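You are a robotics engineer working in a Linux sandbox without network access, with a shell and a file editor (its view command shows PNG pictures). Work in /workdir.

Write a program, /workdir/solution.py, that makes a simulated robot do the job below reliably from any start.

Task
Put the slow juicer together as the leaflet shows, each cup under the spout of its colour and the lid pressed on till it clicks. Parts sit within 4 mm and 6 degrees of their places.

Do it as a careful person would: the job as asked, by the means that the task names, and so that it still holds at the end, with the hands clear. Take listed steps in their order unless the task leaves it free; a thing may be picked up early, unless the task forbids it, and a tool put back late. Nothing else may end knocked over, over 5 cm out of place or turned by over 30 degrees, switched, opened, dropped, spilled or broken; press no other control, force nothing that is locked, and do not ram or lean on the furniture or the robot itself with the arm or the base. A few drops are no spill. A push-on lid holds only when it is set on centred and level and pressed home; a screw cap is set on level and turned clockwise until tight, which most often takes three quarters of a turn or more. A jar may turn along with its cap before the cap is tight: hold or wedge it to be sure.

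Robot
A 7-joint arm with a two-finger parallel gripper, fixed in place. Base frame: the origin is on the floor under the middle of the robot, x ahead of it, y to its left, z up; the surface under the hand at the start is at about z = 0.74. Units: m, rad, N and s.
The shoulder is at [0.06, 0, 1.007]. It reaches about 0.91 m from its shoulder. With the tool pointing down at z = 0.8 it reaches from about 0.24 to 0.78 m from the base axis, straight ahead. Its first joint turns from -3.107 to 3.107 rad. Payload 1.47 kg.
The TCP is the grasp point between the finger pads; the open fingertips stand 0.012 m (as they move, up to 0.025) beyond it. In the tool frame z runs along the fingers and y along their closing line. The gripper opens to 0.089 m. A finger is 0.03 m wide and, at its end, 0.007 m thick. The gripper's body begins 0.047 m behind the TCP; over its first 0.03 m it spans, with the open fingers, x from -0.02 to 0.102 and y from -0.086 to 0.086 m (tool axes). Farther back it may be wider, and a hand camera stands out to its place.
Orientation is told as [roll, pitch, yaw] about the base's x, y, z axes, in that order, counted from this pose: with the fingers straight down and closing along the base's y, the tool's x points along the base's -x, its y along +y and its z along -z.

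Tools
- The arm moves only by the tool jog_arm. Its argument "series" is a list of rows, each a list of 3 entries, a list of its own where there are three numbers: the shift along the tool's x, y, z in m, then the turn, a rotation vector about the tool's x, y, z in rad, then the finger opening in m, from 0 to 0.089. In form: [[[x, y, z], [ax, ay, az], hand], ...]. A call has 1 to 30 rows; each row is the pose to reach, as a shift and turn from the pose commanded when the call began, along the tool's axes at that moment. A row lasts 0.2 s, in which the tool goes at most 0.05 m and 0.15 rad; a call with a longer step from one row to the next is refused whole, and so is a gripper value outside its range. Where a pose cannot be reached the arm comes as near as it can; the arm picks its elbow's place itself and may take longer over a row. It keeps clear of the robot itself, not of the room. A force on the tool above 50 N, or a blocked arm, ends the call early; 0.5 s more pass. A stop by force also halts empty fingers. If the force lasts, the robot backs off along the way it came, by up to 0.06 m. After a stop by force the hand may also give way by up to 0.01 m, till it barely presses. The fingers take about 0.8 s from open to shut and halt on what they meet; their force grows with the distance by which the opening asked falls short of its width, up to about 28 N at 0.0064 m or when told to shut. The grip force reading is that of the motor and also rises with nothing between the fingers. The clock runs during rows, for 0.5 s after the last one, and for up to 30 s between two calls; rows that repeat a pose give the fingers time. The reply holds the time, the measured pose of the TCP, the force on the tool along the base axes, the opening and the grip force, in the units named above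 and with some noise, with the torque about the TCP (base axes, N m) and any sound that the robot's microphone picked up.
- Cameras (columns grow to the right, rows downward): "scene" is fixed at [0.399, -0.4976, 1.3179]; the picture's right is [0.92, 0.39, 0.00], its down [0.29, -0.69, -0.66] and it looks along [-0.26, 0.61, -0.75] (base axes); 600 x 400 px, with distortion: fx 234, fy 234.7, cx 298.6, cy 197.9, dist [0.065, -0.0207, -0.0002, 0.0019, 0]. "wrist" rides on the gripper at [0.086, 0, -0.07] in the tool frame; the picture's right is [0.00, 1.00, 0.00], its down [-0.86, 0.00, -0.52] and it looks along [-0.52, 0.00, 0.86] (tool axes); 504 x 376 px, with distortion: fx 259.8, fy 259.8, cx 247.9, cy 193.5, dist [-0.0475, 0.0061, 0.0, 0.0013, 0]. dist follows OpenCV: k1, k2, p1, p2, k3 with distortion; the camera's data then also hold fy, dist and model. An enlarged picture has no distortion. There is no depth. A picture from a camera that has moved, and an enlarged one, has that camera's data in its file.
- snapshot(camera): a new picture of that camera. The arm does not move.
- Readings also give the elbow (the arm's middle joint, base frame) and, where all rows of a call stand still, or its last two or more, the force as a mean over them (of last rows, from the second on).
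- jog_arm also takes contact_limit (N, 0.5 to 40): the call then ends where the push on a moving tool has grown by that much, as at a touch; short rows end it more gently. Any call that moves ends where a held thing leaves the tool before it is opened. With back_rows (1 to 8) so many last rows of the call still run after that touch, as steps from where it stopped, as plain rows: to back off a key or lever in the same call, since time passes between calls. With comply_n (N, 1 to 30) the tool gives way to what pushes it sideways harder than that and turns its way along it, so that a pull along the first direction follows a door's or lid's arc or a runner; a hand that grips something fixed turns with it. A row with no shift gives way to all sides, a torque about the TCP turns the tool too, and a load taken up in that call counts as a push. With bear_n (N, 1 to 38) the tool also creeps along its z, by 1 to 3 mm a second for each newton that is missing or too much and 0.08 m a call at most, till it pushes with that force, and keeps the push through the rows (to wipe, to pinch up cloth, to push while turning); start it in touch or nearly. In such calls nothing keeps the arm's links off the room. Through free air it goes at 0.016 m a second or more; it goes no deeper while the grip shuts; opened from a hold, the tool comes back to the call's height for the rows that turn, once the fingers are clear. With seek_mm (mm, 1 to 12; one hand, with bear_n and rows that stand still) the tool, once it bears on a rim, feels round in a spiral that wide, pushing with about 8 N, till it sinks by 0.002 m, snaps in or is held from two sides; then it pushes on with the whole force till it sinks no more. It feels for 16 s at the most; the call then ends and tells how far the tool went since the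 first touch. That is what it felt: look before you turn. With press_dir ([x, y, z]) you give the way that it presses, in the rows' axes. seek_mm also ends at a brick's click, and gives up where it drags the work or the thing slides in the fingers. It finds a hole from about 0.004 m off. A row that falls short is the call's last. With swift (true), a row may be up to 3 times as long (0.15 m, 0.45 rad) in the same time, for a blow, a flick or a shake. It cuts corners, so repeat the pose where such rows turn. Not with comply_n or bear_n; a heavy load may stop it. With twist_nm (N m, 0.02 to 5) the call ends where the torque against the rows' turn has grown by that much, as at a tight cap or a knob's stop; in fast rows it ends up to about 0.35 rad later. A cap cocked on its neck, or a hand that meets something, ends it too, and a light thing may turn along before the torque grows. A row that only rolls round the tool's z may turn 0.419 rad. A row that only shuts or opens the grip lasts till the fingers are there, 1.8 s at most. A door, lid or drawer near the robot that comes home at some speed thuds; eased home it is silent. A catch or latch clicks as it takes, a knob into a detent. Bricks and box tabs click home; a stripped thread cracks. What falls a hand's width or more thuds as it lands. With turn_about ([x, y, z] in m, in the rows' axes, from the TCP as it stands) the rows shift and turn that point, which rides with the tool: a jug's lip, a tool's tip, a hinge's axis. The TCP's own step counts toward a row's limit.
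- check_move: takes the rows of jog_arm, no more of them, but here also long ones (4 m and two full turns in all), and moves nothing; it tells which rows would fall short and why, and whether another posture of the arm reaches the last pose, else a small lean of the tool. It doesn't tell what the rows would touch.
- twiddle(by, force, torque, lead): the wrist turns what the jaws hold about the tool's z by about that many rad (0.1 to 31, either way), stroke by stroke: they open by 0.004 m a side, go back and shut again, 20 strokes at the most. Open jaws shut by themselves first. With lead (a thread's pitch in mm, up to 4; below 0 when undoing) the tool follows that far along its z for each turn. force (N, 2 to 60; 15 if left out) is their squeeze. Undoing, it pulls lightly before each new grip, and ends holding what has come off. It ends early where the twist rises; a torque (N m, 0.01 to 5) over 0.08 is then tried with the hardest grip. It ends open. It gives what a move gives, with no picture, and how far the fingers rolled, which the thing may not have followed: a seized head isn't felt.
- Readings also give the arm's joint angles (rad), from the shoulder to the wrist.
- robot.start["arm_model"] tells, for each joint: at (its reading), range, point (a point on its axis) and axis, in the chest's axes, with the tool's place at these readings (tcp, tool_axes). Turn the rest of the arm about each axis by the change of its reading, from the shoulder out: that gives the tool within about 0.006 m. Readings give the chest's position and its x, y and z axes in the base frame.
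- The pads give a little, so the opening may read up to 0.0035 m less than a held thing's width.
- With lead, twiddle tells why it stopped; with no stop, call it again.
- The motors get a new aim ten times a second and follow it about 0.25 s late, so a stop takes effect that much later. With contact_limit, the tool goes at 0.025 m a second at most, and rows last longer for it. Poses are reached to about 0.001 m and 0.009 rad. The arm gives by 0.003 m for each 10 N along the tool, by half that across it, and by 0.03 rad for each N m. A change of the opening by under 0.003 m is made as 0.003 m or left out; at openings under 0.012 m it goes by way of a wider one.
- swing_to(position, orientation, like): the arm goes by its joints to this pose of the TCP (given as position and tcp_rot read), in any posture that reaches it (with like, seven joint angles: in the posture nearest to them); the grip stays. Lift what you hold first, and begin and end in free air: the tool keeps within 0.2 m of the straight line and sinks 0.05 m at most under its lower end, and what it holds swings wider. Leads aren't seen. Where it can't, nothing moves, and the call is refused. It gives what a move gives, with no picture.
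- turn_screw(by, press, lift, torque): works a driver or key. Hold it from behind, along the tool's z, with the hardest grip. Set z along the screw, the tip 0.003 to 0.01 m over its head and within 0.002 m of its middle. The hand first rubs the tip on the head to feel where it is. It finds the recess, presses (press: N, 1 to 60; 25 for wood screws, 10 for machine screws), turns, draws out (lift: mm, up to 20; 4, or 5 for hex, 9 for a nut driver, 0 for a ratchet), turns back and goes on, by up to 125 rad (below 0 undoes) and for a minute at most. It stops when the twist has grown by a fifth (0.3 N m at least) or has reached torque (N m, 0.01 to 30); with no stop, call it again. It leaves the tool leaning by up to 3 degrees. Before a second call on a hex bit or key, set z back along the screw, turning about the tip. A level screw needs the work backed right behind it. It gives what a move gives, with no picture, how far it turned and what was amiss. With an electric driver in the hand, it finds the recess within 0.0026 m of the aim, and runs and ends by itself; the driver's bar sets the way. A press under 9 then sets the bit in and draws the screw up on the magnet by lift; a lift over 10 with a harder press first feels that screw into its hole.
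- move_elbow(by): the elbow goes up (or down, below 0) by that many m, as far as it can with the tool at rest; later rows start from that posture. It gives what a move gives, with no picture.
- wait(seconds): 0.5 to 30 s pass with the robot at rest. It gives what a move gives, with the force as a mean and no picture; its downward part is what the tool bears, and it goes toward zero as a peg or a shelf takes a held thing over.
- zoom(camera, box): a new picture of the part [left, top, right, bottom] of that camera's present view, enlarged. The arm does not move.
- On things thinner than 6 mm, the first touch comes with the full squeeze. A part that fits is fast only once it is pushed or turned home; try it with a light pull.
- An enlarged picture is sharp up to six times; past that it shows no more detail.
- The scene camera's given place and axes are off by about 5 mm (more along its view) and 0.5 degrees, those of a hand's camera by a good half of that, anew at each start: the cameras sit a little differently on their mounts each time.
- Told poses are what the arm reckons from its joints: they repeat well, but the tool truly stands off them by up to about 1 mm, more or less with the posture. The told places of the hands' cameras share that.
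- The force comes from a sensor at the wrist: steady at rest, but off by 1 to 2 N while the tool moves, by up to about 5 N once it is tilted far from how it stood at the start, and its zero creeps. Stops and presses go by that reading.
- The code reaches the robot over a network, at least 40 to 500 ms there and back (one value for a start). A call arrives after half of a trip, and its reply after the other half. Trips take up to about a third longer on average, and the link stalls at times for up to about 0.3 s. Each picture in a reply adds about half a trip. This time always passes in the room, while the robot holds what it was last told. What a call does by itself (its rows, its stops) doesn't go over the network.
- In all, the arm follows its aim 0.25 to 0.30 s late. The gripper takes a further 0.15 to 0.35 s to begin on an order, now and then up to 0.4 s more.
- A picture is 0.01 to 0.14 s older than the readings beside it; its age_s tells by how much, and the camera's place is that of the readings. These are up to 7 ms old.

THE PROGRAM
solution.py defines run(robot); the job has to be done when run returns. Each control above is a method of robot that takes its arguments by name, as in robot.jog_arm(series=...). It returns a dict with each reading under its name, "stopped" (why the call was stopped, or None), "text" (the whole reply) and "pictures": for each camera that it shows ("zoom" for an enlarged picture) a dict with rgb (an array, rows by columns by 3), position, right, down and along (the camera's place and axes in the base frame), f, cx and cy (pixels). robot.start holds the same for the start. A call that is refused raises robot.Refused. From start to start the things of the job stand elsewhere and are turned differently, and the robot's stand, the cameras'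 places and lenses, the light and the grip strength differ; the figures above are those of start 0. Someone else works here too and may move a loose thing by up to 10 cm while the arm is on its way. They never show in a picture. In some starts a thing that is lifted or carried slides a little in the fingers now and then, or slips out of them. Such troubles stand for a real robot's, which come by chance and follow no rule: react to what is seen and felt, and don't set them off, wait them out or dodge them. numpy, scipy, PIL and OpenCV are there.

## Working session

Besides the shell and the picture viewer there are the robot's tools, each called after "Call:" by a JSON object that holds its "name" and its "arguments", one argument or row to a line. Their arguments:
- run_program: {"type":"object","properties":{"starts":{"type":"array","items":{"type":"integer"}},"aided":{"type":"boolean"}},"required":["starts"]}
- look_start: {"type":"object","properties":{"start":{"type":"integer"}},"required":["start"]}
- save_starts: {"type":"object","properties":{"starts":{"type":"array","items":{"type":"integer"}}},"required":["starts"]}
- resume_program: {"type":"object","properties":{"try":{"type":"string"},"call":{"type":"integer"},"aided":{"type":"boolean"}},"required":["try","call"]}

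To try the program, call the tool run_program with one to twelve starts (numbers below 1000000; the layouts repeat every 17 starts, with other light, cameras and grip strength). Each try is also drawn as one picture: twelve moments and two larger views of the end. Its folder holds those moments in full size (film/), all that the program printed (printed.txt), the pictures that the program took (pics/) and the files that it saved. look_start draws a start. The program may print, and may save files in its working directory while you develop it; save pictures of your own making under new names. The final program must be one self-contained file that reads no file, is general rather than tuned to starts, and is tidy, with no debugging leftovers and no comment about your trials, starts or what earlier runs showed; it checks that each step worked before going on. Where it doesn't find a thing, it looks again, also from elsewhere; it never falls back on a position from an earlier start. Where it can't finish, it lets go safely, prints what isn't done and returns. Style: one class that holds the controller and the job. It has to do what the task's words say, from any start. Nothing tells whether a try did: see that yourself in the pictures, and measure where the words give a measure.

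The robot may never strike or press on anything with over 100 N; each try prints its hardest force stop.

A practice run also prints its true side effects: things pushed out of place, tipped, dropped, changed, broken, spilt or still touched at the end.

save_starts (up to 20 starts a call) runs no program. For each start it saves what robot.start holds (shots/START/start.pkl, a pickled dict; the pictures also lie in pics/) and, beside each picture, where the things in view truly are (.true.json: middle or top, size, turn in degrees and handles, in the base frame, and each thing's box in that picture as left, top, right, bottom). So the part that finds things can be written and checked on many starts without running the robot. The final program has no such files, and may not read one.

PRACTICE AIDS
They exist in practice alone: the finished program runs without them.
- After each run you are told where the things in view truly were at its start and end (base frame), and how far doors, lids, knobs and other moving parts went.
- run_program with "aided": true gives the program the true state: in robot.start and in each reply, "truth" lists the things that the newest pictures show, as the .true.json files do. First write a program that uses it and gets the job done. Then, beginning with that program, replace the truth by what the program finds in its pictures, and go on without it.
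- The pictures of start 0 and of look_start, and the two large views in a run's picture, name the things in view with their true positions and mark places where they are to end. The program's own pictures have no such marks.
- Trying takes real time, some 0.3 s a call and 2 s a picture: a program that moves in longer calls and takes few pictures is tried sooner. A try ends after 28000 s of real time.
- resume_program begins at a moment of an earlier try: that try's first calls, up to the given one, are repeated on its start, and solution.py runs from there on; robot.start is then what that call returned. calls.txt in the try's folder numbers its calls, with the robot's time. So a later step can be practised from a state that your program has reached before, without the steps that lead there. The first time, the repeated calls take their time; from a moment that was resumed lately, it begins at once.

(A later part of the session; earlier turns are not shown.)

```bash
cd /workdir && sed -n 330,660p dev/main3.py
```

```text
    """The controller and the job. Steps that cannot be done raise RuntimeError."""

    def __init__(self, robot):
        self.robot = robot
        self.read(robot.start)
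        self.opening = .089
        model = robot.start['arm_model']
        chest = frame(robot.start['chest position'])
        chest[:3, :3] = np.transpose(robot.start['chest axes'])
        tool = frame(model['tcp'])
        tool[:3, :3] = np.transpose(model['tool_axes'])
        self.rest_tool, self.rest_joints = chest @ tool, np.array(model['at'])
        self.pivots = moved(chest, np.array(model['point']))
        self.axes = np.array(model['axis']) @ chest[:3, :3].T
        self.axes /= np.linalg.norm(self.axes, axis=1)[:, None]
        self.shoulder = self.pivots[0] * [1, 1, 0]
        self.random = np.random.default_rng(0)
        self.mount = np.eye(4)
        self.poses = {}
        self.spots = {}
        self.misses = []
        self.grip = None
        self.done = set()

    # Moving the arm

    def read(self, reply):
        self.reply = reply
        self.tool = frame(reply['position'], Rotation.from_euler('xyz', reply['tcp_rot']).as_rotvec()) @ DOWN
        self.gap = reply['finger_gap']

    def polar(self, pose):
        x, y, z = np.moveaxis(pose[..., :3, 3] - self.shoulder, -1, 0)
        return np.arctan2(y, x), np.hypot(x, y), z

    def solve(self, tools):
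        """Elbow-up joint angles for tool poses, whether they reach them, and where the joints then are."""
        azimuth = self.polar(tools)[0]
        joints = np.tile([0, .4, 0, 1.3, 0, 1.4, 0], (len(tools), 1))
        joints[:, 0] = azimuth
        joints[:, 6] = wrap(azimuth - np.arctan2(-tools[:, 0, 1], tools[:, 1, 1]) - np.pi)
        for _ in range(20):
            link, pivots, axes = np.tile(np.eye(4), (len(tools), 1, 1)), [], []
            for pivot, axis, angle in zip(self.pivots, self.axes, (joints - self.rest_joints).T):
                pivots.append(link[:, :3, :3] @ pivot + link[:, :3, 3])
                axes.append(link[:, :3, :3] @ axis)
                link = link @ frame(pivot) @ turned(axis, angle) @ frame(-pivot)
            tool, pivots, axes = link @ self.rest_tool, np.stack(pivots, 1), np.stack(axes, 1)
            slopes = np.dstack([np.cross(axes, tool[:, None, :3, 3] - pivots), .3 * axes])
            slopes[:, 2] = 0
            error = np.hstack([(tools - tool)[:, :3, 3], .3 * turn_of(tools @ inverse(tool))])
            step = np.linalg.solve(slopes @ slopes.swapaxes(1, 2) + 2e-4 * np.eye(7), slopes @ error[..., None])
            joints += step[..., 0].clip(-.3, .3)
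            joints[:, 3] = np.maximum(joints[:, 3], .62)
        joints[:, 6] = wrap(joints[:, 6])
        return joints, np.linalg.norm(error, axis=1) < .001, pivots

    def within_reach(self, pose):
        """The pose, leaning outward just as much as the arm needs to get there."""
        place = frame(pose[:3, 3])
        leans = turned(-turned(Z, self.polar(pose)[0])[:3, 1], np.arange(0, 1.1, .02))
        options = place @ leans @ inverse(place) @ pose
        return options[np.argmax(self.solve(options)[1])]

    def stance(self, place, roll=0., tilt=0.):
        """The tool at a place, pointing down with its camera outward, then rolled and tilted."""
        pose = frame(place)
        return pose @ turned(Z, self.polar(pose)[0] + np.pi - roll) @ DOWN @ turned(Y, tilt)

    def follow(self, path, **options):
        """Run through tool poses. False if the robot stopped early."""
        for some in np.array_split(np.array(path), len(path) // 29 + 1):
            series = [[row[:3, 3].tolist(), turn_of(row).tolist(), self.opening] for row in inverse(self.tool) @ some]
            self.read(self.robot.jog_arm(series=series, **options))
            if self.reply['stopped']:
                return False
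        return True

    def line(self, goal, step=.03, **options):
        shift, turn = (goal - self.tool)[:3, 3], turn_of(inverse(self.tool) @ goal)
        count = int(max(np.linalg.norm(shift) / step, np.linalg.norm(turn) / .1)) + 1
        share = np.minimum(np.arange(1, count + 2) / count, 1)[:, None]
        return self.follow(frame(share * shift) @ self.tool @ frame(turn=share * turn), **options)

    def rise(self, by, step=.03):
        return self.line(self.within_reach(raised(self.tool, by)), step)

    def arc(self, goal, step=.015):
        """A smooth path round the robot to the goal, turning the wrist the way that its range allows."""
        ends = np.array([self.tool, goal])
        azimuth, radius, height = self.polar(ends)
        change = goal[:3, :3] @ self.tool[:3, :3].T
        twist = np.arctan2(change[1, 0] - change[0, 1], change[0, 0] + change[1, 1])
        unwound = np.diff(azimuth - self.solve(ends)[0][:, 6])[0]
        twist = unwound + wrap(twist - unwound)
        lean = turn_of(inverse(turned(Z, twist) @ self.tool) @ goal)
        length = np.linalg.norm([np.diff(azimuth) * radius.max(), np.diff(radius), np.diff(height)])
        count = int(max(length / step, np.hypot(twist, np.linalg.norm(lean)) / .075)) + 2
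        share = (1 - np.cos(np.pi * np.arange(1, count + 1) / count)) / 2
        azimuth, radius, height = (start + share * (end - start) for start, end in (azimuth, radius, height))
        path = turned(Z, share * twist) @ self.tool @ frame(turn=np.outer(share, lean))
        for _ in range(12):
            path[:, :3, 3] = self.shoulder + np.c_[radius * np.cos(azimuth), radius * np.sin(azimuth), height]
            if self.solve(path[:-1])[1].all():
                break
            radius = radius - .01 * np.sin(np.pi * share)
        return path

    def set_opening(self, opening):
        self.opening = opening
        self.follow([self.tool] * 2)

    def skyline(self):
        return max([TABLE + PARTS['base'].height] + [pose[2, 3] + PARTS[name].height for name, pose in self.poses.items()])

    def travel(self, goal):
        """Take the empty hand over everything to the goal."""
        height = self.skyline() + .11
        if self.tool[2, 3] < height - .01:
            self.rise(height - self.tool[2, 3])
        over = self.within_reach(raised(goal, max(height - goal[2, 3], 0)))
        angles = Rotation.from_matrix((over @ DOWN)[:3, :3]).as_euler('xyz')
        try:
            self.read(self.robot.swing_to(position=over[:3, 3].tolist(), orientation=angles.tolist(),
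                                          like=self.solve(over[None])[0][0].tolist()))
        except self.robot.Refused:
            self.follow(self.arc(over, .025))
        self.line(self.within_reach(goal))

    # Seeing

    def look(self, box):
        return digest(self.robot.zoom(camera='wrist', box=list(box))['pictures']['zoom'], self.gap)

    def look_at(self, name, pose):
        part = PARTS[name]
        x, y, z = (inverse(self.tool @ CAMERA) @ pose @ [0, 0, .55 * part.height, 1])[:3]
        radius = max(abs(solid[0]) + solid[1] for solid in part.solids) + .04
        size = np.array([504, 376])
        half = size * min(260 / 376 * radius / z, .5)
        middle = np.clip([248 + 260 * x / z, 193 + 260 * y / z], half, size - half)
        return self.look(np.r_[middle - half, middle + half].tolist())

    def overviews(self, azimuths, radius, *aim):
        """Pictures from high above the table: wide ones, or enlarged ones if a part and its pose are given."""
        views = []
        for azimuth in azimuths:
            place = self.shoulder + [radius * np.cos(azimuth), radius * np.sin(azimuth), TABLE + .51]
            self.travel(self.stance(place, tilt=.45))
            views.append(self.look_at(*aim) if aim else self.look([85, 0, 419, 250]))
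        return views

    def views_round(self, place, *aim):
        azimuth, radius, _ = self.polar(place)
        azimuth = np.clip(azimuth, AZIMUTHS[0] + .3, AZIMUTHS[1] - .3)
        return self.overviews(azimuth + np.array([-.3, 0, .3]), np.clip(radius - .07, .32, .55), *aim)

    def measure(self, name, pose, spread, pivot=np.eye(4), views=None):
        """The exact pose of a part that should be near this one, or None if it is not there."""
        views = views or [self.look_at(name, pose)]
        steps = self.random.normal(size=(400, 6)) * np.linspace(0, 1.4, 400)[:, None]
        rough = edge_match(name, views, varied(pose, self.mount, steps * spread, pivot)[0], self.mount, 3, 3)
        poses, _, steps = fit(name, views, pose, self.mount, spread, np.vstack([steps[0], best(steps, rough, 9)]), pivot)
        matches = edge_match(name, views, poses, self.mount)
        k = np.argmax(matches - .005 * (steps ** 2).sum(1))
        self.note('measure', name, matches[k], pose, poses[k], colour_match(name, views, poses, self.mount)[k])
        return poses[k] if matches[k] > .45 else None

    def scan(self, name, views, attitudes, height, spacing):
        """Likely poses of a part that rests on the table or a tray in these attitudes, its middle at this height."""
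        part, found = PARTS[name], []
        for view in views:
            camera, pixels = view.camera @ self.mount, np.mgrid[0:504:spacing, 0:376:spacing].reshape(2, -1).T
            rays = np.c_[(pixels - view.centre) / view.focal, np.ones(len(pixels))] @ camera[:3, :3].T
            middles = frame(camera[:3, 3] + rays * (TABLE + .003 + height - camera[2, 3]) / rays[:, 2:])
            azimuth, radius, _ = self.polar(middles)
            middles = middles[(azimuth == azimuth.clip(*AZIMUTHS)) & (radius == radius.clip(*RADII))]
            for other, pose in self.poses.items():
                middles = middles[apart(middles, pose) > PARTS[other].solids[0][1] + part.solids[0][1] - .02]
            poses = (middles[:, None] @ attitudes @ inverse(middle_of(name))).reshape(-1, 4, 4)
            if part.folds > 1:
                poses = best(poses, colour_match(name, [view], poses, self.mount), 8000)
            found.append(best(poses, edge_match(name, [view], poses, self.mount, spacing / 2, 4), 30 + 7 * part.folds))
        return np.vstack(found)

    def standing(self, name, views):
        return self.scan(name, views, np.eye(4), PARTS[name].height / 2, 5)

    def lying(self, name, views):
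        tilt, height = PARTS[name].lying
        return self.scan(name, views, turned(Z, np.radians(range(0, 360, 15))) @ turned(Y, tilt), height, 8)

    def sift(self, name, views, poses):
        """The likeliest of many random poses, each bettered by a few rounds of trial and error."""
        poses = best(poses, colour_match(name, views, poses, self.mount), len(poses) // 3)
        poses = best(poses, edge_match(name, views, poses, self.mount, 4, 4), len(poses) // 40)
        for size in (1.6, 1.3, 1, .7):
            changes = self.random.normal(size=(12, len(poses), 6)) * FALLEN * np.linspace(0, size, 12)[:, None, None] ** .5
            trials = varied(poses, self.mount, changes, middle_of(name))[0]
            matches = edge_match(name, views, trials.reshape(-1, 4, 4), self.mount, 3, 4).reshape(12, -1)
            poses = trials[matches.argmax(0), np.arange(len(poses))]
        return best(poses, matches.max(0), 200)

    def lodged(self, name, views):
        """Likely poses of a part that is caught askew in its seat."""
        shifts, turns = self.random.normal(size=(2, 20000, 3)) * self.random.uniform(size=(20000, 1))
        changes = np.c_[shifts[:, :2] * .02, abs(shifts[:, 2]) * .06, turns * [.4, .4, 0]]
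        return self.sift(name, views, varied(self.seat(name), self.mount, changes, middle_of(name))[0])

    def perched(self, name, views, place):
        """Likely poses of a part that has come to rest anyhow, on or in other things near a place."""
        count, coloured = 200000, frame(-SHAPES[name].marks.mean(0))
        points = self.random.normal(place[:3, 3], .06, (count, 3))
        points[:, 2] = self.random.uniform(TABLE + .01, min(place[2, 3] - .04, self.skyline() + .08), count)
        weights = colour_match(name, views, frame(points) @ coloured, self.mount) ** 1.5
        points = self.random.choice(points, count, p=weights / weights.sum())
        leans, spins = self.random.normal(0, [.7, .7, 0], (count, 3)), self.random.uniform(-np.pi, np.pi, count)
        poses = frame(points, leans) @ turned(Z, spins) @ coloured
        return self.sift(name, views, poses[apart(poses @ middle_of(name), place) < .12])

    def guess(self, name, views, poses, spread, least, count):
        """Refine so many of these poses, and give those that the pictures bear out well enough, the best first."""
        poses = (poses[:, None] @ turned(Z, np.radians(range(0, 360 // PARTS[name].folds, 10)))).reshape(-1, 4, 4)
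        poses = scattered(name, poses, likeness(name, views, poses, self.mount, 2.5, 4), .3 * count)[:count]
        poses = fit(name, views, poses, self.mount, spread, np.zeros((len(poses), 6)), middle_of(name))[0]
        matches = likeness(name, views, poses, self.mount)
        self.note('search', name, matches.max(), poses[matches.argmax()], poses[matches.argmax()])
        return scattered(name, poses[matches > least], matches[matches > least], 1)

    def search(self, name):
        """Yield poses that are worth a closer look: from round the hand first, then from all over the table."""
        here, handled = self.tool, name in self.spots
        places = [frame(self.shoulder, azimuth * Z) @ frame(radius * X)
                  for radius in (.47, .6) for azimuth in np.radians([30, -20, 80])]
        for place in [here, *places]:
            views = self.views_round(place)
            for kind in [self.standing] + [self.lodged, self.lying] * handled:
                yield from self.guess(name, views, kind(name, views), FALLEN, .25, 40)[:2]
            if handled and place is here:
                yield from self.guess(name, views, self.perched(name, views, here), FALLEN, .25, 80)[:3]

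    def confirm(self, name, pose):
        """Test a guess, either end up, against enlarged pictures. Gives the better match and its pose."""
        views, middle = self.views_round(pose, name, pose), middle_of(name)
        starts = pose @ middle @ turned(X, [0, np.pi]) @ inverse(middle)
        poses = [self.measure(name, start, FALLEN, middle, views) for start in starts]
        poses = np.array([pose] + [pose for pose in poses if pose is not None])
        matches = likeness(name, views, poses, self.mount)
        self.note('likeness', name, matches.round(2))
        return matches.max(), poses[matches.argmax()]

    def find(self, name):
        """Search till a part is found beyond doubt, or else take the best match."""
        tested = []
        for pose in self.search(name):
            if not any(np.allclose(pose[:3, 2:], other[:3, 2:], atol=[.15, .01]) for _, other in tested):
                tested.append(self.confirm(name, pose))
                if tested[-1][0] > .64:
                    break
        match, pose = max(tested, key=lambda test: test[0], default=(0, None))
        if match < .4:
            raise RuntimeError(f'the {name} was not found')
        self.poses[name] = pose

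    def calibrate(self):
        """Measure the base from four sides, and with it how the camera sits on the hand."""
        views = []
        top = self.poses['base'][:3, 3] + .14 * Z
        for roll, tilt in ((-2.2, 0), (-.7, .4), (.8, -.1), (2.3, .25)):
            self.travel(self.stance(top, roll, tilt) @ frame([.01, 0, -.16]))
            views.append(self.look_at('base', self.poses['base']))
        level = levelled(self.poses['base'])
        poses, mounts, _ = fit('base', views, level @ turned(Z, [0, np.pi]), self.mount,
                               [.005, .005, .003, 0, 0, .05] + MOUNT, np.zeros((2, 12)), widest=7)
        k = np.argmax(colour_match('base', views, poses, mounts))
        self.poses['base'], self.mount = poses[k], mounts[k]
        match = edge_match('base', views, poses[k:k + 1], self.mount)[0]
        self.note('calibrate', 'base', match, level, poses[k])
        return match > .8

    def survey(self):
        views = self.overviews(np.radians([-25, 10, 45, 80]), .455)
        for name in SHAPES:
            for pose in self.guess(name, views, self.standing(name, views), STANDING, .45, 40)[:1]:
                self.poses[name] = pose
            if name == 'base' and not (self.poses and self.calibrate()):
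                self.poses.clear()
                self.find(name)
                if not self.calibrate():
                    raise RuntimeError('the base could not be measured')
        for name in [name for name in SHAPES if name not in self.poses]:
            self.find(name)

    # Planning grips

    def seat(self, name):
        x, z = PARTS[name].seat
        return self.poses['base'] @ frame([x, 0, z])

    def release_gap(self, name):
        return PARTS[name].width + .022

    def clearance(self, name, pose, points, radii):
        """The room between a part at a pose and each set of balls. Parts that are pinched by the wall are hollow."""
        x, y, z = np.moveaxis(moved(inverse(pose), points), -1, 0)
        gaps = []
        for middle, radius, bottom, top in PARTS[name].solids:
            out = np.hypot(x - middle, y) - radius
            if PARTS[name].wall and not middle:
                out = np.maximum(out, -out - .005)
            gaps.append(np.maximum(out, np.maximum(z - top, bottom - z)) - radii)
        return np.min(gaps, axis=(0, 2))

    def strain(self, name, tools, poses):
        """A cost for each tool pose at a part: for little room, a leaning hand, a wound-up wrist or a stretched arm."""
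        joints, reached, pivots = self.solve(tools)
        fingers = finger_balls(self.release_gap(name))
        forearm = np.linspace(pivots[:, 3], pivots[:, 5], 6, axis=1)
        body = np.hstack([moved(tools, BODY_BALLS[:, :3]), forearm]), np.r_[BODY_BALLS[:, 3], [.055] * 6]
        hand = np.hstack([moved(tools, fingers[:, :3]), body[0]]), np.r_[fingers[:, 3], body[1]]
        room = np.min([self.clearance(other, pose, *(body if other == name else hand)) for other, pose in poses.items()]
                      + [(hand[0][..., 2] - hand[1]).min(1) - TABLE], axis=0)
        wound = abs(joints[:, 6]) + (.6 if name == 'auger' else 0)
        stretched = np.maximum(.95 - joints[:, 3], 0)
        return (6 * np.maximum(1 - room / .015, 0) ** 2 + 50 * (room < .002) + (tilt_of(tools @ DOWN) / .42) ** 2
                + (wound / 2.2) ** 6 + (stretched / .3) ** 2 + 1000 * (~reached | (room < -.008)))

    def place_strain(self, name, place, grips):
        poses = {other: pose for other, pose in self.poses.items() if other != name and apart(pose, place) > .02}
        rise = PARTS[name].entry + .025 - PARTS[name].seat[1]
        return np.maximum(*(self.strain(name, raised(place @ grips, by), poses) for by in (0, rise)))
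```

```bash
cd /workdir && sed -n 660,1000p dev/main3.py; cat dev/mk.sh; cat dev/aid2.py
```

```text
        return np.maximum(*(self.strain(name, raised(place @ grips, by), poses) for by in (0, rise)))

    def approach(self, name, grips):
        """Where the hand stands before it closes in: back along the part's axis, or its own to take a lying part round."""
        if is_toppled(self.poses[name]) and not PARTS[name].wall:
            return grips @ frame(-.04 * Z)
        return raised(grips, PARTS[name].depth + .015)

    def grip_choices(self, name):
        """Grips all round the part, 36 of each kind, and the cost of taking it by each as it is now."""
        part, pose = PARTS[name], self.poses[name]
        tilts = range(-140, 150, 10) if is_toppled(pose) else [-20, -10, 0, 5, 10, 15, 20, 30, 45]
        eases = [0, .007, -.02, -.04] if is_toppled(pose) and name in CUPS else [0, .007]
        side, ease, tilt, yaw = (axis.ravel() for axis in np.meshgrid(
            np.unique([-part.wall, part.wall]), eases, np.radians(tilts), np.radians(range(0, 360, 10)), indexing='ij'))
        inset = min(part.depth / 2, .015)
        grips = (turned(Z, yaw) @ frame(np.outer(side, Y) + np.outer(part.height - part.depth + inset + ease, Z))
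                 @ DOWN @ turned(Y, tilt) @ frame((inset - fingertip(part.width)) * Z))
        costs = np.maximum(*(self.strain(name, pose @ tools, self.poses) for tools in (grips, self.approach(name, grips))))
        for tool in self.misses:
            costs += 30 * np.isclose((pose @ grips)[:, :3], tool[:3], atol=[.3, .3, .3, .02]).all((1, 2))
        return grips, costs + 3 * (ease > 0) + 1000 * (side != 0) * (abs(tilt) > 1.25)

    def place_choices(self, name):
        """Where to take a part, with a penalty and the number of turns that will do: to its seat, or if it is toppled,
        upright where it lies, upright where it stood, or at least into a better lie."""
        part, pose, spot = PARTS[name], self.poses[name], self.spots[name]
        if not is_toppled(pose):
            return [(0, self.seat(name), part.folds)]
        (tilt, height), middle = part.lying, (pose @ middle_of(name))[:3, 3]
        laid = raised(spot, height) @ turned(Z, self.polar(spot)[0]) @ turned(Y, -tilt) @ inverse(middle_of(name))
        level = abs(tilt_of(pose) - tilt) < .06 and middle[2] < TABLE + height + .009
        return ([(5, spot, 36)] + [(0, frame([*middle[:2], TABLE]), 36)] * int(level)
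                + [(30, laid, 36)] * int(not part.wall and not np.allclose(pose[:3, 2], laid[:3, 2], atol=.2)
                                         or apart(pose, laid) > .03))

    def plan(self, name):
        """The grip and the place that go best together."""
        grips, picking = self.grip_choices(name)
        plans = []
        for penalty, place, folds in self.place_choices(name):
            placing = self.place_strain(name, place, grips).reshape(-1, folds, 36 // folds)
            costs = penalty + picking + np.broadcast_to(placing.min(1, keepdims=True), placing.shape).ravel()
            plans.append((costs.min(), grips[costs.argmin()], place, folds))
        cost, grip, place, folds = min(plans, key=lambda plan: plan[0])
        self.note('plan', name, [round(p[0]) for p in plans].index(round(cost)), np.degrees(tilt_of(grip @ DOWN)).round(), cost.round(1), grip[2, 3].round(3))
        if cost > 1000:
            raise RuntimeError(f'the {name} is out of reach')
        return grip, self.easiest(name, grip, place, folds)

    def easiest(self, name, grip, place, folds):
        """The turn of a place in which a part in this grip is best set there."""
        turns = turned(Z, np.arange(folds) * 2 * np.pi / folds)
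        return place @ turns[np.argmin(self.place_strain(name, place, turns @ grip))]

    def bulk(self, name):
        """Balls in the tool's frame that outline the hand and the held part."""
        hull = np.vstack([hoop(radius, end, middle) for middle, radius, *ends in PARTS[name].solids for end in ends])
        return np.vstack([np.c_[moved(inverse(self.grip), hull), np.zeros(len(hull))], finger_balls(self.gap), BODY_BALLS])

    def way_in(self, name, seat):
        """The shift from a seat to where the part comes down: a cup slides in from the side, if there is room."""
        aside, balls = frame(.35 * (seat - self.poses['base'])[:3, 3] * [1, 1, 0]), self.bulk(name)
        points = moved(raised(aside @ seat @ self.grip, np.arange(.02, .15, .02)), balls[:, :3])
        room = min(self.clearance(other, self.poses[other], points, balls[:, 3]).min() for other in self.poses.keys() - {name})
        return aside if room > .005 else np.eye(4)

    def headroom(self, name, tools):
        """For each tool pose, the least height at which the hand and the held part clear everything."""
        balls = self.bulk(name)
        points = moved(tools, balls[:, :3])
        ground = np.full(points.shape[:2], TRAY_RIM)
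        for other in self.poses.keys() - {name}:
            x, y, _ = np.moveaxis(moved(inverse(self.poses[other]), points), -1, 0)
            for middle, radius, _, top in PARTS[other].solids:
                near = np.hypot(x - middle, y) < radius + balls[:, 3] + .03
                ground = np.maximum(ground, near * (self.poses[other][2, 3] + top))
        return tools[:, 2, 3] + (ground + .028 + balls[:, 3] - points[..., 2]).max(1)

    # Handling parts

    def still_there(self, name, leeway):
        """Measure a loose part anew, and forget it if it is gone. False if it has moved by more than the leeway."""
        known = self.poses.pop(name)
        upright = tilt_of(known) < .06
        pose = self.measure(name, levelled(known) if upright else known, STANDING if upright else FALLEN, middle_of(name))
        if pose is None:
            return False
        self.poses[name] = pose
        return apart(pose, known) < leeway

    def holding(self, name):
        return self.grip is not None and self.opening + .0015 < self.gap < PARTS[name].width + .008

    def pick(self, name, grip):
        part = PARTS[name]
        approach = self.approach(name, grip)
        self.opening = self.release_gap(name)
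        start = self.poses[name] @ approach
        self.travel(raised(start, self.poses[name][2, 3] + .175 - start[2, 3]))
        if not self.still_there(name, .015):
            return False
        start, goal = self.poses[name] @ approach, self.poses[name] @ grip
        free = self.line(start, .01, contact_limit=8) and self.line(goal, .003, contact_limit=5)
        if self.still_there(name, .012 if is_toppled(self.poses[name]) else .004) and free:
            self.set_opening(0 if part.wall else part.width - .004)
            self.grip = inverse(self.poses[name]) @ self.tool
            if self.holding(name):
                return True
            self.grip = None
            self.set_opening(self.release_gap(name))
        self.misses.append(goal)
        self.line(raised(start, max(self.tool[2, 3] - start[2, 3], 0)), .01)
        return False

    def check_grip(self, name):
        """Measure how the part sits in the fingers now. False if it is lost or cannot be made out."""
        pivot = frame(self.grip[:3, 3]) @ turned(Z, np.arctan2(-self.grip[0, 1], self.grip[1, 1]))
        self.poses[name] = self.tool @ inverse(self.grip)
        for doubt in (1, 3):
            pose = self.measure(name, self.poses[name], doubt * np.array(HELD), pivot) if self.holding(name) else None
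            if pose is not None:
                self.poses[name], self.grip = pose, inverse(pose) @ self.tool
                return True
        return False

    def carry(self, name, place):
        """Bring the held part above a place, no higher than the things on the way require. False if it is lost."""
        path = self.arc(place @ self.grip)
        levels = np.maximum.accumulate(np.maximum(self.headroom(name, path), self.tool[2, 3]))
        self.note('levels', name, ((levels[[0, len(path) // 2, -1]] - self.tool[2, 3]) * 1e3).round())
        for k in (np.argmax(np.arange(len(path)) * (levels[-1] - levels)), -1):
            goal = self.within_reach(raised(path[k], levels[k] - path[k, 2, 3]))
            if not (self.rise(levels[k] - self.tool[2, 3], .015) and self.follow(self.arc(goal)) and self.holding(name)):
                return False
            self.check_grip(name)
        return True

    def lower(self, name, pose, step, force):
        """Bring the held part to a pose, as far as the fingers have room. Tells how much of the way is left."""
        goal, fingers = pose @ self.grip, finger_balls(PARTS[name].width)
        lowest = (moved(goal, fingers[:, :3])[:, 2] - fingers[:, 3]).min()
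        goal = raised(goal, max(self.poses['base'][2, 3] + PARTS[name].floor + .002 - lowest, 0))
        self.line(goal, step, contact_limit=force)
        return self.tool[2, 3] - goal[2, 3]

    def insert(self, name, seat):
        """Take the held part to its seat and lower it in, trying a little to each side where it catches."""
        aside = self.way_in(name, seat)
        if not self.carry(name, aside @ seat):
            return False
        entry = raised(seat, PARTS[name].entry + .006 - PARTS[name].seat[1])
        nudges = frame(np.vstack([0 * Z, hoop(.0012, 0, count=4), hoop(.0025, 0, count=6)]))
        for nudge, allowed in zip(nudges, np.linspace(.004, .009, len(nudges))):
            self.lower(name, aside @ raised(entry, .012), .005, 5)
            if not self.check_grip(name):
                return False
            for _ in range(3):
                self.line(nudge @ entry @ self.grip, .005)
                if apart(self.tool @ inverse(self.grip), nudge @ entry) < .0005:
                    break
            left, before = self.lower(name, nudge @ seat, .002, 4), self.grip
            if not self.check_grip(name):
                return False
            left -= (self.grip - before)[2, 3]
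            self.note('left', name, round(left * 1e3, 1))
            if self.mesh_auger(seat) if name == 'auger' else left < allowed:
                return True
        return False

    def mesh_auger(self, seat):
        """Turn the auger till it drops onto the hex shaft, then set it in the middle of its play."""
        way = 1 if self.reply['joint angles'][6] > 0 else -1
        home = (seat @ self.grip)[2, 3]

        def spun(angles):
            return seat @ turned(Z, way * angles) @ inverse(seat) @ self.tool
        for _ in range(8):
            if self.tool[2, 3] < home + .005:
                self.line(raised(self.tool, home + .002 - self.tool[2, 3]), .002, contact_limit=4)
                self.follow(spun(.015 * np.arange(1, 29)), twist_nm=.05)
                self.follow(spun(-.02 * np.arange(1, 10)))
                return True
            self.follow(spun(.03 * np.arange(1, 8)), bear_n=4, twist_nm=.1, press_dir=(-self.tool[2, :3]).tolist())
        return False

    def let_go(self, name):
        self.poses[name], self.grip = self.tool @ inverse(self.grip), None
        self.set_opening(self.release_gap(name))
        self.rise(PARTS[name].depth + .012, .01)
        self.rise(max(.04, TABLE + .21 - self.tool[2, 3]))

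    def put_down(self, name, place=None):
        """Set the held part down, by default where it last stood. If it has left the fingers, it has to be looked for."""
        if self.holding(name):
            place = self.easiest(name, self.grip, self.spots[name], 36) if place is None else place
            self.carry(name, place)
            if self.holding(name):
                self.line(raised(place, -.006) @ self.grip, .004, contact_limit=3)
        lost = not self.holding(name)
        self.let_go(name)
        if lost:
            del self.poses[name]

    def is_seated(self, name, seat):
        del self.poses[name]
        pose = self.measure(name, seat, SEATED)
        if pose is None:
            return False
        self.poses[name], off = pose, inverse(seat) @ pose
        return apart(pose, seat) < .003 and abs(off[2, 3]) < .004 and np.linalg.norm(turn_of(off)) < .07

    def install(self, name):
        """Take a part to its seat, standing it up first if it has fallen over."""
        for _ in range(12):
            if name not in self.poses:
                self.find(name)
            pose = self.poses[name]
            if name not in self.spots or (tilt_of(pose) < .06 and pose[2, 3] < TABLE + .009):
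                self.spots[name] = frame([*pose[:2, 3], TABLE])
            grip, place = self.plan(name)
            if not self.pick(name, grip):
                continue
            if is_toppled(pose):
                self.put_down(name, place)
            elif not self.insert(name, place):
                self.put_down(name)
            else:
                if name == 'auger':
                    place = place @ turned(Z, turn_of(inverse(place) @ self.tool @ inverse(self.grip))[2])
                self.let_go(name)
                if self.is_seated(name, place):
                    return
        raise RuntimeError(f'the {name} would not go into its place')

    def touch(self, pose):
        """The tool's height when it bears lightly on what is at this pose."""
        self.line(raised(pose, .005), .005)
        self.line(raised(pose, -.006), .0006, contact_limit=3)
        self.follow([raised(self.tool, -.002)] * 3)
        return self.tool[2, 3]

    def press_lid(self):
        """Press on the chute's rim with shut fingers till the lid clicks and stays lower than it lay."""
        top = raised(self.seat('lid'), PARTS['lid'].height)
        rim = top[:3, 3] - .0235 * turned(Z, self.polar(top)[0])[:3, 0]
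        goal = self.within_reach(raised(self.stance(rim), .06))
        goal[:3, 3] = rim - fingertip(0) * goal[:3, 2]
        self.opening = 0
        self.follow(self.arc(raised(goal, .025)))
        resting = self.touch(goal)
        for _ in range(3):
            for _ in range(20):
                force = np.array(self.reply['wrist_force'])
                if force[2] > 42 or self.reply.get('heard'):
                    break
                self.follow([frame([*(force[:2] * .0002), -.002]) @ self.tool] * 3)
            self.note('press', force, self.reply.get('heard'))
            sunk = resting - self.touch(goal)
            self.note('sunk', round(sunk * 1e3, 1))
            if sunk > .0005:
                self.rise(.05, .01)
                return
        raise RuntimeError('the lid did not click')

    def work(self):
        try:
            self.survey()
            for name in STEPS:
                self.install(name)
                if name == 'lid':
                    self.press_lid()
                self.done.add(name)
            for name in CUPS:
                seat = self.seat(name)
                if self.measure(name, seat, SEATED, views=self.views_round(seat, name, seat)) is None:
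                    del self.poses[name]
                    self.done.remove(name)
                    self.install(name)
                    self.done.add(name)
        except (RuntimeError, self.robot.Refused) as trouble:
            print(f'Stopped: {trouble}. Not done:', ', '.join(step for step in STEPS if step not in self.done))
            if self.grip is not None:
                self.put_down(name)
        self.travel(self.stance(self.shoulder + [.35, 0, 1.2]))

    def note(self, *a):
        pass


def run(robot):
    Juicer(robot).work()
#!/bin/bash
# mk.sh "DROP_P dict" "range" "LAY dict"
cd /workdir; ( cat dev/main3.py; echo "DROP_P=${1:-{'':0\}}"; echo "DROP_RANGE=${2:-(.05,.6)}"; echo "LAY=${3:-dict()}"; cat dev/aid2.py ) > solution.py; python -c "import solution as s; print(s.DROP_P, s.DROP_RANGE, s.LAY)"


import pickle, time, sys
LOG=open('log.txt','w')
def log(*a): print(*a,file=LOG,flush=True)
NAMES={'base':'juicer motor base','juice cup':'juice cup','pulp cup':'pulp cup','bowl':'juicing bowl','cage':'wiper cage','strainer':'strainer basket','auger':'auger','lid':'feed chute lid','pusher':'pusher'}
def plan_drops(robot):
    g=np.random.default_rng(int(robot.start['pictures']['wrist']['rgb'].sum()))
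    return {n:[g.uniform(*DROP_RANGE)] for n in STEPS if g.uniform()<DROP_P.get(n,DROP_P[''])}
class Spy:
    def __init__(s,robot): s.r=robot; s.start=robot.start; s.Refused=robot.Refused; s.n=0; s.truth={}; s.now={}; s.job=None; s.part=None; s.drops=plan_drops(robot); s.g=np.random.default_rng(1+int(robot.start['pictures']['wrist']['rgb'].sum())); s.lay=[n for n in STEPS if s.g.uniform()<LAY.get(n,0)]
    def __getattr__(s,k):
        def f(**kw):
            j=s.job; cut=None
            if k=='jog_arm' and j.grip is not None and s.drops.get(s.part):
                pts=np.array([[0,0,0]]+[x[0] for x in kw['series']]); dist=np.cumsum(np.linalg.norm(np.diff(pts,axis=0),axis=1))
                if dist[-1]>s.drops[s.part][0]:
                    cut=int(np.argmax(dist>s.drops[s.part][0])); s.drops[s.part].pop(0); rows=kw['series'][:cut+4]
                    kw={**kw,'series':[[a,b,c if i<cut else min(j.gap+.012,.089)] for i,(a,b,c) in enumerate(rows)]}
                else: s.drops[s.part][0]-=dist[-1]
            try:
                r=getattr(s.r,k)(**kw)
                if cut is not None:
                    s.n+=1; log('INJECT',s.part,f'#{s.n}',r['position'],r.get('heard'))
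                    r=dict(s.r.jog_arm(series=[[[0,0,0],[0,0,0],j.opening]]*3)); r['stopped']='left'
            except s.Refused as e: s.n+=1; log('REFUSED',k,str(e)[:200]); raise
            s.n+=1
            if k=='zoom':
                s.now={x['name']:x for x in r.get('truth',[])}; s.truth={**s.truth,**s.now}
                fr=sys._getframe(1); st=[]; name=''
                while fr: st.append(fr.f_code.co_name); name=name or fr.f_locals.get('name',''); fr=fr.f_back
                tag=next(x for x in st if x not in('look','look_at','measure','<listcomp>','views_round'))
                tag='confirm' if tag=='overviews' and 'look_at' in st else 'overview' if tag=='overviews' else tag
                pic=dict(r['pictures']['zoom']); pic['png']=cv2.imencode('.png',pic.pop('rgb')[:,:,::-1])[1]; j=s.job
                pickle.dump(dict(pic=pic,tool=j.tool,gap=j.gap,truth=s.now,alltruth=s.truth,poses=dict(j.poses),mount=j.mount,grip=j.grip),open(f'v{s.n:03d}_{name.replace(" ","-")}_{tag.replace("_","")}.pkl','wb'))
                s.tag=tag
            else:
                skip=('time','position','tcp_rot','wrist_force','wrist_torque','finger_gap','grip_force','joint angles','elbow','chest position','chest axes',"joints allow a turn about the tool's z of",'mean force')
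                extra=[x[:110] for x in r['text'].split('\n') if x.split(':')[0] not in skip]
                log(f'  #{s.n}',k[:3],len(kw.get('series',[])),{a:b for a,b in kw.items() if a in('contact_limit','bear_n','twist_nm')} or '','t',r['time'],r['position'],r['tcp_rot'],'F',r['wrist_force'],'T',r['wrist_torque'],'g',r['finger_gap'],r['grip_force'],'q',np.round(r['joint angles'],2)[[2,3,6]].tolist(),extra or '')
            return r
        return f
class Watched(Juicer):
    def install(s,name):
        if name in s.robot.lay: s.lay_down(name)
        s.robot.part=name; super().install(name)
    def lay_down(j,name):
        g=j.robot.g
        for _ in range(3):
            if name not in j.poses: j.find(name)
            j.spots[name]=frame([*j.poses[name][:2,3],TABLE]); ok=j.pick(name,j.plan(name)[0])
            if ok: break
        j.rise(.13,.015)
        az,r,z=j.polar(j.tool)
        goal=frame(turned(Z,az)[:3,0]*(.08 if r<.55 else 0))@j.tool
        place=frame(goal[:3,3]); axis=turned(Z,az+g.uniform(-1.5,1.5)-np.pi/2)[:3,0]
        j.line(place@turned(axis,1.25)@inverse(place)@goal,.02); j.line(raised(j.tool,-.13),.004,contact_limit=3)
        j.spots[name]=frame([*j.poses[name][:2,3],TABLE]); j.let_go(name); del j.poses[name]; log('LAID',name)
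    def note(s,*a):
        if a[0] in('measure','search','calibrate'):
            kind,name,q,p0,p=a[:5]; t=(s.robot.now if kind=='measure' else s.robot.truth).get(NAMES[name]); c=moved(p,PARTS[name].height/2*Z[None])[0]
            d=inverse(p0)@p
            log(kind if kind!='measure' else s.robot.tag,name,f'#{s.robot.n} q {q:.2f} d',((p-p0)[:3,3]*1e3).round(1),np.degrees(turn_of(d)).round(1),'at',c.round(4),*(('err',((c-t['centre'])*1e3).round(1),'ttilt',t['tilt'],'tyaw',t['yaw'],'yaw',round(np.degrees(np.arctan2(p[1,0],p[0,0])),1)) if t else ()),'tilt',np.degrees(tilt_of(p)).round(1),*[np.round(x,2) for x in a[5:]])
        else: log(*a)
def run(robot):
    spy=Spy(robot); spy.job=Watched(spy); t=time.process_time()
    spy.job.work()
    for n,x in spy.truth.items(): log('END',n,x['centre'],x['yaw'],x['tilt'],x['foot_top_z'])
    log('CPU',time.process_time()-t,'DONE',spy.job.done)
```

```bash
cd /workdir && ls runs | tail -20; ls runs/026_start132 | head -100 | tr '\n' ' '; echo; python dev/ev2.py 026 60 | cut -c1-900
```

```text
024_start127
024_start128
024_start129
024_start130
025_start125
025_start131
025_start132
025_start133
025_start134
025_start135
025_start136
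025_start137
026_start132
026_start133
026_start134
026_start136
026_start138
026_start139
026_start140
026_start141
calls.txt film film.png log.txt pics printed.txt solution.py v003__overview.pkl v006__overview.pkl v009__overview.pkl v012__overview.pkl v015_base_calibrate.pkl v018_base_calibrate.pkl v021_base_calibrate.pkl v024_base_calibrate.pkl v027_juice-cup_stillthere.pkl v030_juice-cup_stillthere.pkl v034_juice-cup_checkgrip.pkl v037_juice-cup_checkgrip.pkl v040_juice-cup_checkgrip.pkl v044_juice-cup_checkgrip.pkl v048_juice-cup_isseated.pkl v052_pulp-cup_stillthere.pkl v055_pulp-cup_stillthere.pkl v066_pulp-cup_overview.pkl v069_pulp-cup_overview.pkl v072_pulp-cup_overview.pkl v075_pulp-cup_confirm.pkl v078_pulp-cup_confirm.pkl v081_pulp-cup_confirm.pkl v084_pulp-cup_confirm.pkl v087_pulp-cup_confirm.pkl v090_pulp-cup_confirm.pkl v093_pulp-cup_confirm.pkl v096_pulp-cup_confirm.pkl v099_pulp-cup_confirm.pkl v102_pulp-cup_stillthere.pkl v105_pulp-cup_stillthere.pkl v109_pulp-cup_checkgrip.pkl v113_pulp-cup_checkgrip.pkl v122_pulp-cup_stillthere.pkl v125_pulp-cup_stillthere.pkl v130_pulp-cup_overview.pkl v133_pulp-cup_overview.pkl v136_pulp-cup_overview.pkl v139_pulp-cup_confirm.pkl v142_pulp-cup_confirm.pkl v145_pulp-cup_confirm.pkl v148_pulp-cup_confirm.pkl v151_pulp-cup_confirm.pkl v154_pulp-cup_confirm.pkl v157_pulp-cup_confirm.pkl v160_pulp-cup_confirm.pkl v163_pulp-cup_confirm.pkl v166_pulp-cup_confirm.pkl v169_pulp-cup_confirm.pkl v172_pulp-cup_confirm.pkl v175_pulp-cup_confirm.pkl v178_pulp-cup_confirm.pkl v181_pulp-cup_confirm.pkl v184_pulp-cup_confirm.pkl v187_pulp-cup_confirm.pkl v190_pulp-cup_confirm.pkl v193_pulp-cup_overview.pkl v196_pulp-cup_overview.pkl v199_pulp-cup_overview.pkl v202_pulp-cup_confirm.pkl v205_pulp-cup_confirm.pkl v208_pulp-cup_confirm.pkl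 v211_pulp-cup_confirm.pkl v214_pulp-cup_confirm.pkl v217_pulp-cup_confirm.pkl v220_pulp-cup_confirm.pkl v223_pulp-cup_confirm.pkl v226_pulp-cup_confirm.pkl v229_pulp-cup_confirm.pkl v232_pulp-cup_confirm.pkl v235_pulp-cup_confirm.pkl v238_pulp-cup_overview.pkl v241_pulp-cup_overview.pkl v244_pulp-cup_overview.pkl v247_pulp-cup_confirm.pkl v250_pulp-cup_confirm.pkl v253_pulp-cup_confirm.pkl v256_pulp-cup_confirm.pkl v259_pulp-cup_confirm.pkl v262_pulp-cup_confirm.pkl v265_pulp-cup_confirm.pkl v268_pulp-cup_confirm.pkl v271_pulp-cup_confirm.pkl v274_pulp-cup_confirm.pkl v277_pulp-cup_confirm.pkl v280_pulp-cup_confirm.pkl v283_pulp-cup_confirm.pkl v287_pulp-cup_confirm.pkl v290_pulp-cup_confirm.pkl v293_pulp-cup_overview.pkl v296_pulp-cup_overview.pkl v299_pulp-cup_overview.pkl v302_pulp-cup_confirm.pkl 
== 026_start132 790  | #39 ['out of reach, approached as far as the arm can: row 14 (row 14: the arm is stretched; s; INJECT pulp cup #58 [0.2404, 0.4445, 0.9144] thud; L#80 0.47e102t80; L#89 0.54e103t80; L#98 0.69e1t80; plan pulp cup 0:60/17; check#109 q0.89 e1 t80/80; stop#115; plan pulp cup 0:20/2; stop#124; still#125 q0.15 e39 t0/1; L#144 0.59e1t0; L#153 0.49e296t0; L#162 0.41e294t0; L#171 0.42e150t0; L#180 0.03e300t0; L#189 0.5e12t0; L#207 0.51e307t0; L#216 0.49e303t0; L#225 0.38e480t0; L#234 0.39e617t0; L#252 0.01e353t0; L#261 0.02e685t0; L#270 0.07e317t0; L#279 0.05e1086t0; REFUSED swing_to it found no way there; nothing moved; L#289 0.02e757t0; L#307 0.47e294t0; L#316 0.47e294t0; L#325 0.42e63t0; L#334 0.41e102t0; L#352 0.12e310t0; L#361 0.1e309t0; L#370 0.03e124t0; L#379 0.02e88t0; L#397 0.02e692t0; L#406 0.4e591t0; L#415 0.37e573t0; L#433 0.02e273t0; L#442 0.08e292t0; L#451 0.3
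== 026_start133 133 Stopped: the cage is out of reach. Not done: cage, | INJECT cage #109 [0.3401, 0.3609, 1.0358] thud; L#130 0.99e2t170; plan cage 1:70/1523 
== 026_start134 319 Stopped: the strainer was not found. Not done: str | INJECT juice cup #40 [0.2441, 0.4245, 0.8571] None; F#43=12; stop#44; check#45 q0.33 e19 t1/3; check#46 q1.18 e1 t3/3; left juice cup 5.2; is_se#55 q1.22 e1 t0/0; INJECT cage #118 [0.1483, 0.6232, 0.9283] None; L#140 1.18e0t0; plan cage 0:0/0; is_se#163 q1.07 e1 t0/0; INJECT strainer #176 [0.2912, 0.5294, 1.0631] thud; L#197 0.23e999tNone; L#224 0.01e999tNone; REFUSED swing_to it found no way there; nothing moved; REFUSED swing_to it found no way there; nothing moved; #234 ["out of reach, approached as far as the arm can: row 2 (row 2: the arm would meet the ro; #235 ["out of reach, approached as far as the arm can: row 1 (row 1: the arm would meet the ro; L#235 0.03e999tNone; L#262 0.03e999tNone; L#271 0.01e999tNone; L#289 0.01e999tNone; L#298 0.01e999tNone; L#316 0.01e999tNone 
== 026_start136 832 Stopped: the bowl is out of reach. Not done: bowl, | INJECT pulp cup #61 [0.4512, 0.3368, 0.9254] None; L#83 0.49e209t89; L#92 0.02e228t89; L#101 0.46e205t89; L#110 0.39e374t89; L#119 0.23e249t89; L#128 0.56e219t89; L#146 0.48e212t89; L#155 0.07e47t89; L#164 0.47e211t89; L#173 0.23e333t89; L#182 0.32e279t89; L#200 0.02e286t89; L#209 0.01e205t89; L#218 0.23e571t89; L#227 0.34e598t89; L#245 0.03e189t89; L#254 0.06e149t89; L#263 0.07e196t89; L#272 0.04e218t89; L#281 0.38e78t89; L#299 0.51e211t89; L#308 0.02e490t89; L#317 0.44e209t89; L#326 0.04e594t89; L#335 0.6e3t89; L#353 0.27e378t89; L#371 0.03e168t89; L#380 0.02e197t89; L#389 0.15e14t89; L#398 0.36e79t89; plan pulp cup 1:50/11; still#405 q0.57 e3 t92/89; plan pulp cup 1:70/13; plan pulp cup 0:50/22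; plan pulp cup 1:100/47; stop#434; still#435 q0.52 e9 t97/89; plan pulp cup 0:60/72; still#440 q0.46 e3 t98/89; stop#442
== 026_start138 351  | SLIP#154 z[0.5044, 0.2212, 0.8802]; L#175 1.03e1t0; plan auger 0:0/0; stop#199; is_se#204 q1.0 e0 t0/0; INJECT pusher #255 [0.5276, 0.2393, 0.8757] None; L#277 0.19e346t82; L#286 0.76e2t82; plan pusher 1:40/6; check#297 q1.42 e2 t77/76; stop#303; plan pusher 0:0/0; is_se#330 q1.0 e1 t0/0 
== 026_start139 107 Stopped: the juice cup was not found. Not done: ju | INJECT juice cup #38 [0.2528, 0.362, 0.9613] thud 
== 026_start140 563 Stopped: the pusher was not found. Not done: pushe | INJECT bowl #89 [0.4805, 0.357, 0.9406] None; check#91 q0.9 e3 t0/0; is_se#95 q1.13 e2 t0/0; INJECT auger #155 [0.5544, 0.2361, 0.974] None; L#177 0.98e4t84; plan auger 2:90/90; check#188 q0.81 e3 t84/84; check#191 q0.79 e3 t84/83; stop#193; plan auger 1:40/6; check#207 q0.92 e3 t62/61; check#210 q0.99 e3 t0/2; stop#211; plan auger 0:0/0; stop#234; check#235 q0.88 e4 t2/1; stop#239; is_se#244 q1.32 e3 t0/0; INJECT pusher #295 [0.4368, 0.3889, 1.171] thud; L#316 0.19e1562t85; L#325 0.34e1343t85; L#334 0.2e1411t85; L#343 0.24e1542t85; L#352 0.1e1373t85; L#370 0.07e1433t85; L#379 0.28e1551t85; L#388 0.1e1434t85; L#397 0.33e1568t85; L#415 0.07e1355t85; REFUSED swing_to it found no way there; nothing moved; L#425 0.03e976t85; L#443 0.04e1457t85; L#452 0.23e1554t85; L#461 0.07e1558t85; L#470 0.39e1340t85; L#488 0.25e1552t
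== 026_start141 385  | INJECT bowl #80 [0.6247, 0.3307, 0.9289] None; L#101 1.19e1t6; plan bowl 0:0/0; check#112 q1.15 e1 t5/5; is_se#124 q1.13 e0 t0/0; INJECT lid #214 [0.6281, -0.0509, 0.9505] None; L#236 1.2e2t5; plan lid 0:0/0; check#247 q1.21 e1 t5/5; is_se#261 q1.17 e2 t0/0; INJECT pusher #289 [0.4964, -0.214, 0.8727] None; L#311 0.06e513t97; L#320 0.84e1t97; plan pusher 0:70/15; check#331 q1.28 e1 t80/80; stop#335; plan pusher 0:5/0; is_se#364 q1.06 e1 t0/0 
```

```bash
cd /workdir && cat dev/vw.py dev/lg.sh dev/lk.py; df -h /workdir | tail -1; du -sh runs
```

```text
import sys,pickle,cv2,numpy as np,glob
cols=int(sys.argv[1]); sc=float(sys.argv[2]); ims=[]
for f in sys.argv[3:]:
    d=pickle.load(open(f,'rb')); im=cv2.imdecode(d['pic']['png'],1)
    im=cv2.resize(im,(int(504*sc),int(376*sc)),interpolation=cv2.INTER_AREA)
    cv2.putText(im,f.split('start')[-1][:-4],(3,12),cv2.FONT_HERSHEY_SIMPLEX,0.4,(0,255,255),1); ims.append(im)
while len(ims)%cols: ims.append(np.zeros_like(ims[0]))
cv2.imwrite('/workdir/dev/a.png',np.vstack([np.hstack(ims[i:i+cols]) for i in range(0,len(ims),cols)]))
#!/bin/bash
# lg.sh run from to : compact log between call numbers
awk -v a=$2 -v b=$3 '{ if (match($0,/^  #[0-9]+/)) n=substr($0,4,RLENGTH-3)+0; if (n>=a && n<=b) print }' /workdir/runs/$1/log.txt | grep -vE "^  #[0-9]+ swi" | sed -e "s/ T \[[^]]*\]//; s/ q \[[^]]*\]//; s/{'contact_limit': \([0-9]\)}/c\1/; s/ t [0-9.]* / /; s/tyaw.* tilt/tilt/; s/stopped in row \([0-9]*\): the force on the tool.*/STOP\1/" | cut -c1-${4:-150}
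import re,glob,sys,numpy as np,collections
T=collections.defaultdict(list);F=collections.defaultdict(list)
for f in sum([glob.glob(f'/workdir/runs/{a}*/log.txt') for a in sys.argv[1:]],[]):
    es=[]
    for l in open(f):
        m=re.match(r'confirm ([a-z ]+) #.*?(?:err (\[.*?\]).*)?$',l.strip())
        if m: es.append(np.linalg.norm(np.array(m[2].strip('[]').split(),float)) if m[2] else 999)
        m=re.match(r'likeness ([a-z ]+) (\[.*\])',l)
        if m and m[2]!='[]':
            q=np.array(m[2].strip('[]').split(),float).max(); (T if min(es[-2:])<8 else F)[m[1]].append(q)
for n in sorted({*T,*F}): print(n,'true',len(T[n]),np.sort(T[n])[:6],'false',len(F[n]),np.sort(F[n])[-5:])
/dev/vda        252G  4.6G   77G   6% /
3.2G	runs
```

```bash
cd /workdir && dev/lg.sh 026_start132 100 130 170; python dev/vw.py 3 0.8 runs/026_start132/v109*.pkl runs/026_start132/v113*.pkl runs/026_start132/v122*.pkl runs/026_start132/v125*.pkl runs/026_start132/v139*.pkl runs/026_start132/v142*.pkl
```

```text
  #101 jog 4  [0.3061, 0.3394, 0.9409] [-0.544, -0.27, 2.576] F [0.1, 0.5, 0.3] g 0.0784 0.2 
still_there pulp cup #102 q 1.09 d [-1.2  1.1  0.5] [-0.3  0.1  0. ] at [0.2982 0.3796 0.775 ] err [-0.8  0.6  1. ] ttilt 80 tilt 80.0 0.88
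  #103 jog 14 c8 [0.3049, 0.3415, 0.8194] [-0.541, -0.279, 2.576] F [0.3, 0.3, 0.4] g 0.0784 0.0 
  #104 jog 15 c5 [0.3073, 0.3629, 0.7849] [-0.541, -0.279, 2.576] F [0.2, 0.5, 0.3] g 0.0784 0.1 
still_there pulp cup #105 q 0.78 d [-0.2  0.5 -1. ] [ 0.  -0.1  0. ] at [0.298  0.3801 0.7741] err [-1.   1.1  0.1] ttilt 80 tilt 79.9 0.96
  #106 jog 2  [0.3073, 0.3628, 0.7851] [-0.541, -0.279, 2.576] F [0.2, 0.5, 0.3] g 0.0564 17.9 
levels pulp cup [171. 171. 171.]
  #107 jog 13  [0.3075, 0.3622, 0.956] [-0.541, -0.277, 2.576] F [0.3, 0.6, -0.6] g 0.0564 17.9 
  #108 jog 2  [0.3068, 0.3636, 0.9555] [-0.541, -0.278, 2.585] F [0.5, 0.7, -0.6] g 0.0564 17.8 
check_grip pulp cup #109 q 0.89 d [-1.1 -0.1 -0.2] [ 0.   0.1 -0.2] at [0.2962 0.3807 0.9442] err [-0.8  0.7 -0.8] ttilt 80 tilt 79.9 0.96
  #110 jog 2  [0.3069, 0.3635, 0.9555] [-0.541, -0.278, 2.585] F [0.3, 0.7, -0.6] g 0.0564 17.8 
  #111 jog 16  [0.238, 0.4366, 0.957] [-0.353, 0.429, -2.801] F [1.0, 0.6, -0.4] g 0.0564 18.0 
  #112 jog 15  [0.1566, 0.4892, 0.9542] [-0.007, 1.04, -1.75] F [0.2, 0.4, -0.5] g 0.0564 18.4 
check_grip pulp cup #113 q 0.73 d [-0.1  0.1  0.4] [-0.   0.1  0. ] at [0.1584 0.4976 0.9331] err [ 0.4  0.6 -0.9] ttilt 1 tilt 0.5 0.96
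  #114 jog 20 c3 [0.157, 0.4904, 0.8746] [0.005, 1.051, -1.74] F [0.2, 0.6, -0.4] g 0.0564 17.5 
  #115 jog 19 c3 [0.1571, 0.4903, 0.8139] [-0.009, 1.042, -1.754] F [0.1, 0.5, 0.0] g 0.0564 18.8 ['STOP17
  #116 jog 2  [0.1561, 0.4906, 0.814] [-0.009, 1.042, -1.754] F [0.1, 0.8, 0.1] g 0.0792 0.0 
  #117 jog 5  [0.1558, 0.4898, 0.85] [-0.009, 1.042, -1.754] F [0.4, 0.6, 0.1] g 0.0792 0.0 
  #118 jog 5  [0.1559, 0.4896, 0.9497] [-0.005, 1.045, -1.749] F [-0.1, 0.7, 0.2] g 0.0792 0.1 
plan pulp cup 0 20.0 1.9 0.092
  #119 jog 4  [0.156, 0.4894, 1.0164] [-0.004, 1.046, -1.747] F [0.7, 0.5, 0.2] g 0.0792 0.0 
  #121 jog 5  [0.1563, 0.5012, 0.9206] [-0.011, -0.346, -0.52] F [0.2, 0.5, 0.1] g 0.0792 0.1 
still_there pulp cup #122 q 0.96 d [-2.2 -0.4 -0.5] [ 0.2  0.  -0. ] at [0.1566 0.498  0.7924] err [-0.4 -0.   0.4] ttilt 0 tilt 0.2 0.96
  #123 jog 6 c8 [0.1543, 0.4992, 0.8751] [0.002, -0.349, -0.525] F [0.5, 0.5, 0.0] g 0.0792 0.0 
  #124 jog 14 c5 [0.154, 0.5, 0.8517] [0.009, -0.342, -0.529] F [-0.1, 0.6, 1.3] g 0.0797 0.6 ['STOP11
still_there pulp cup #125 q 0.15 d [-9.2 -6.8 -0. ] [-0.1 -0.1 -0. ] at [0.1471 0.4913 0.7923] err [-15.9 -35.7  -0.7] ttilt 1 tilt 0.1 0.35
  #126 jog 4  [0.1542, 0.4993, 0.8746] [-0.007, -0.349, -0.523] F [0.1, 0.4, 0.0] g 0.0792 0.0 
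  #127 jog 6  [0.1546, 0.4989, 1.0175] [-0.007, -0.349, -0.523] F [0.4, 0.6, 0.1] g 0.0792 0.0 
  #129 jog 2  [0.265, 0.3872, 1.2506] [0.002, 0.452, -2.054] F [0.0, 0.5, 0.1] g 0.0792 0.0 
```

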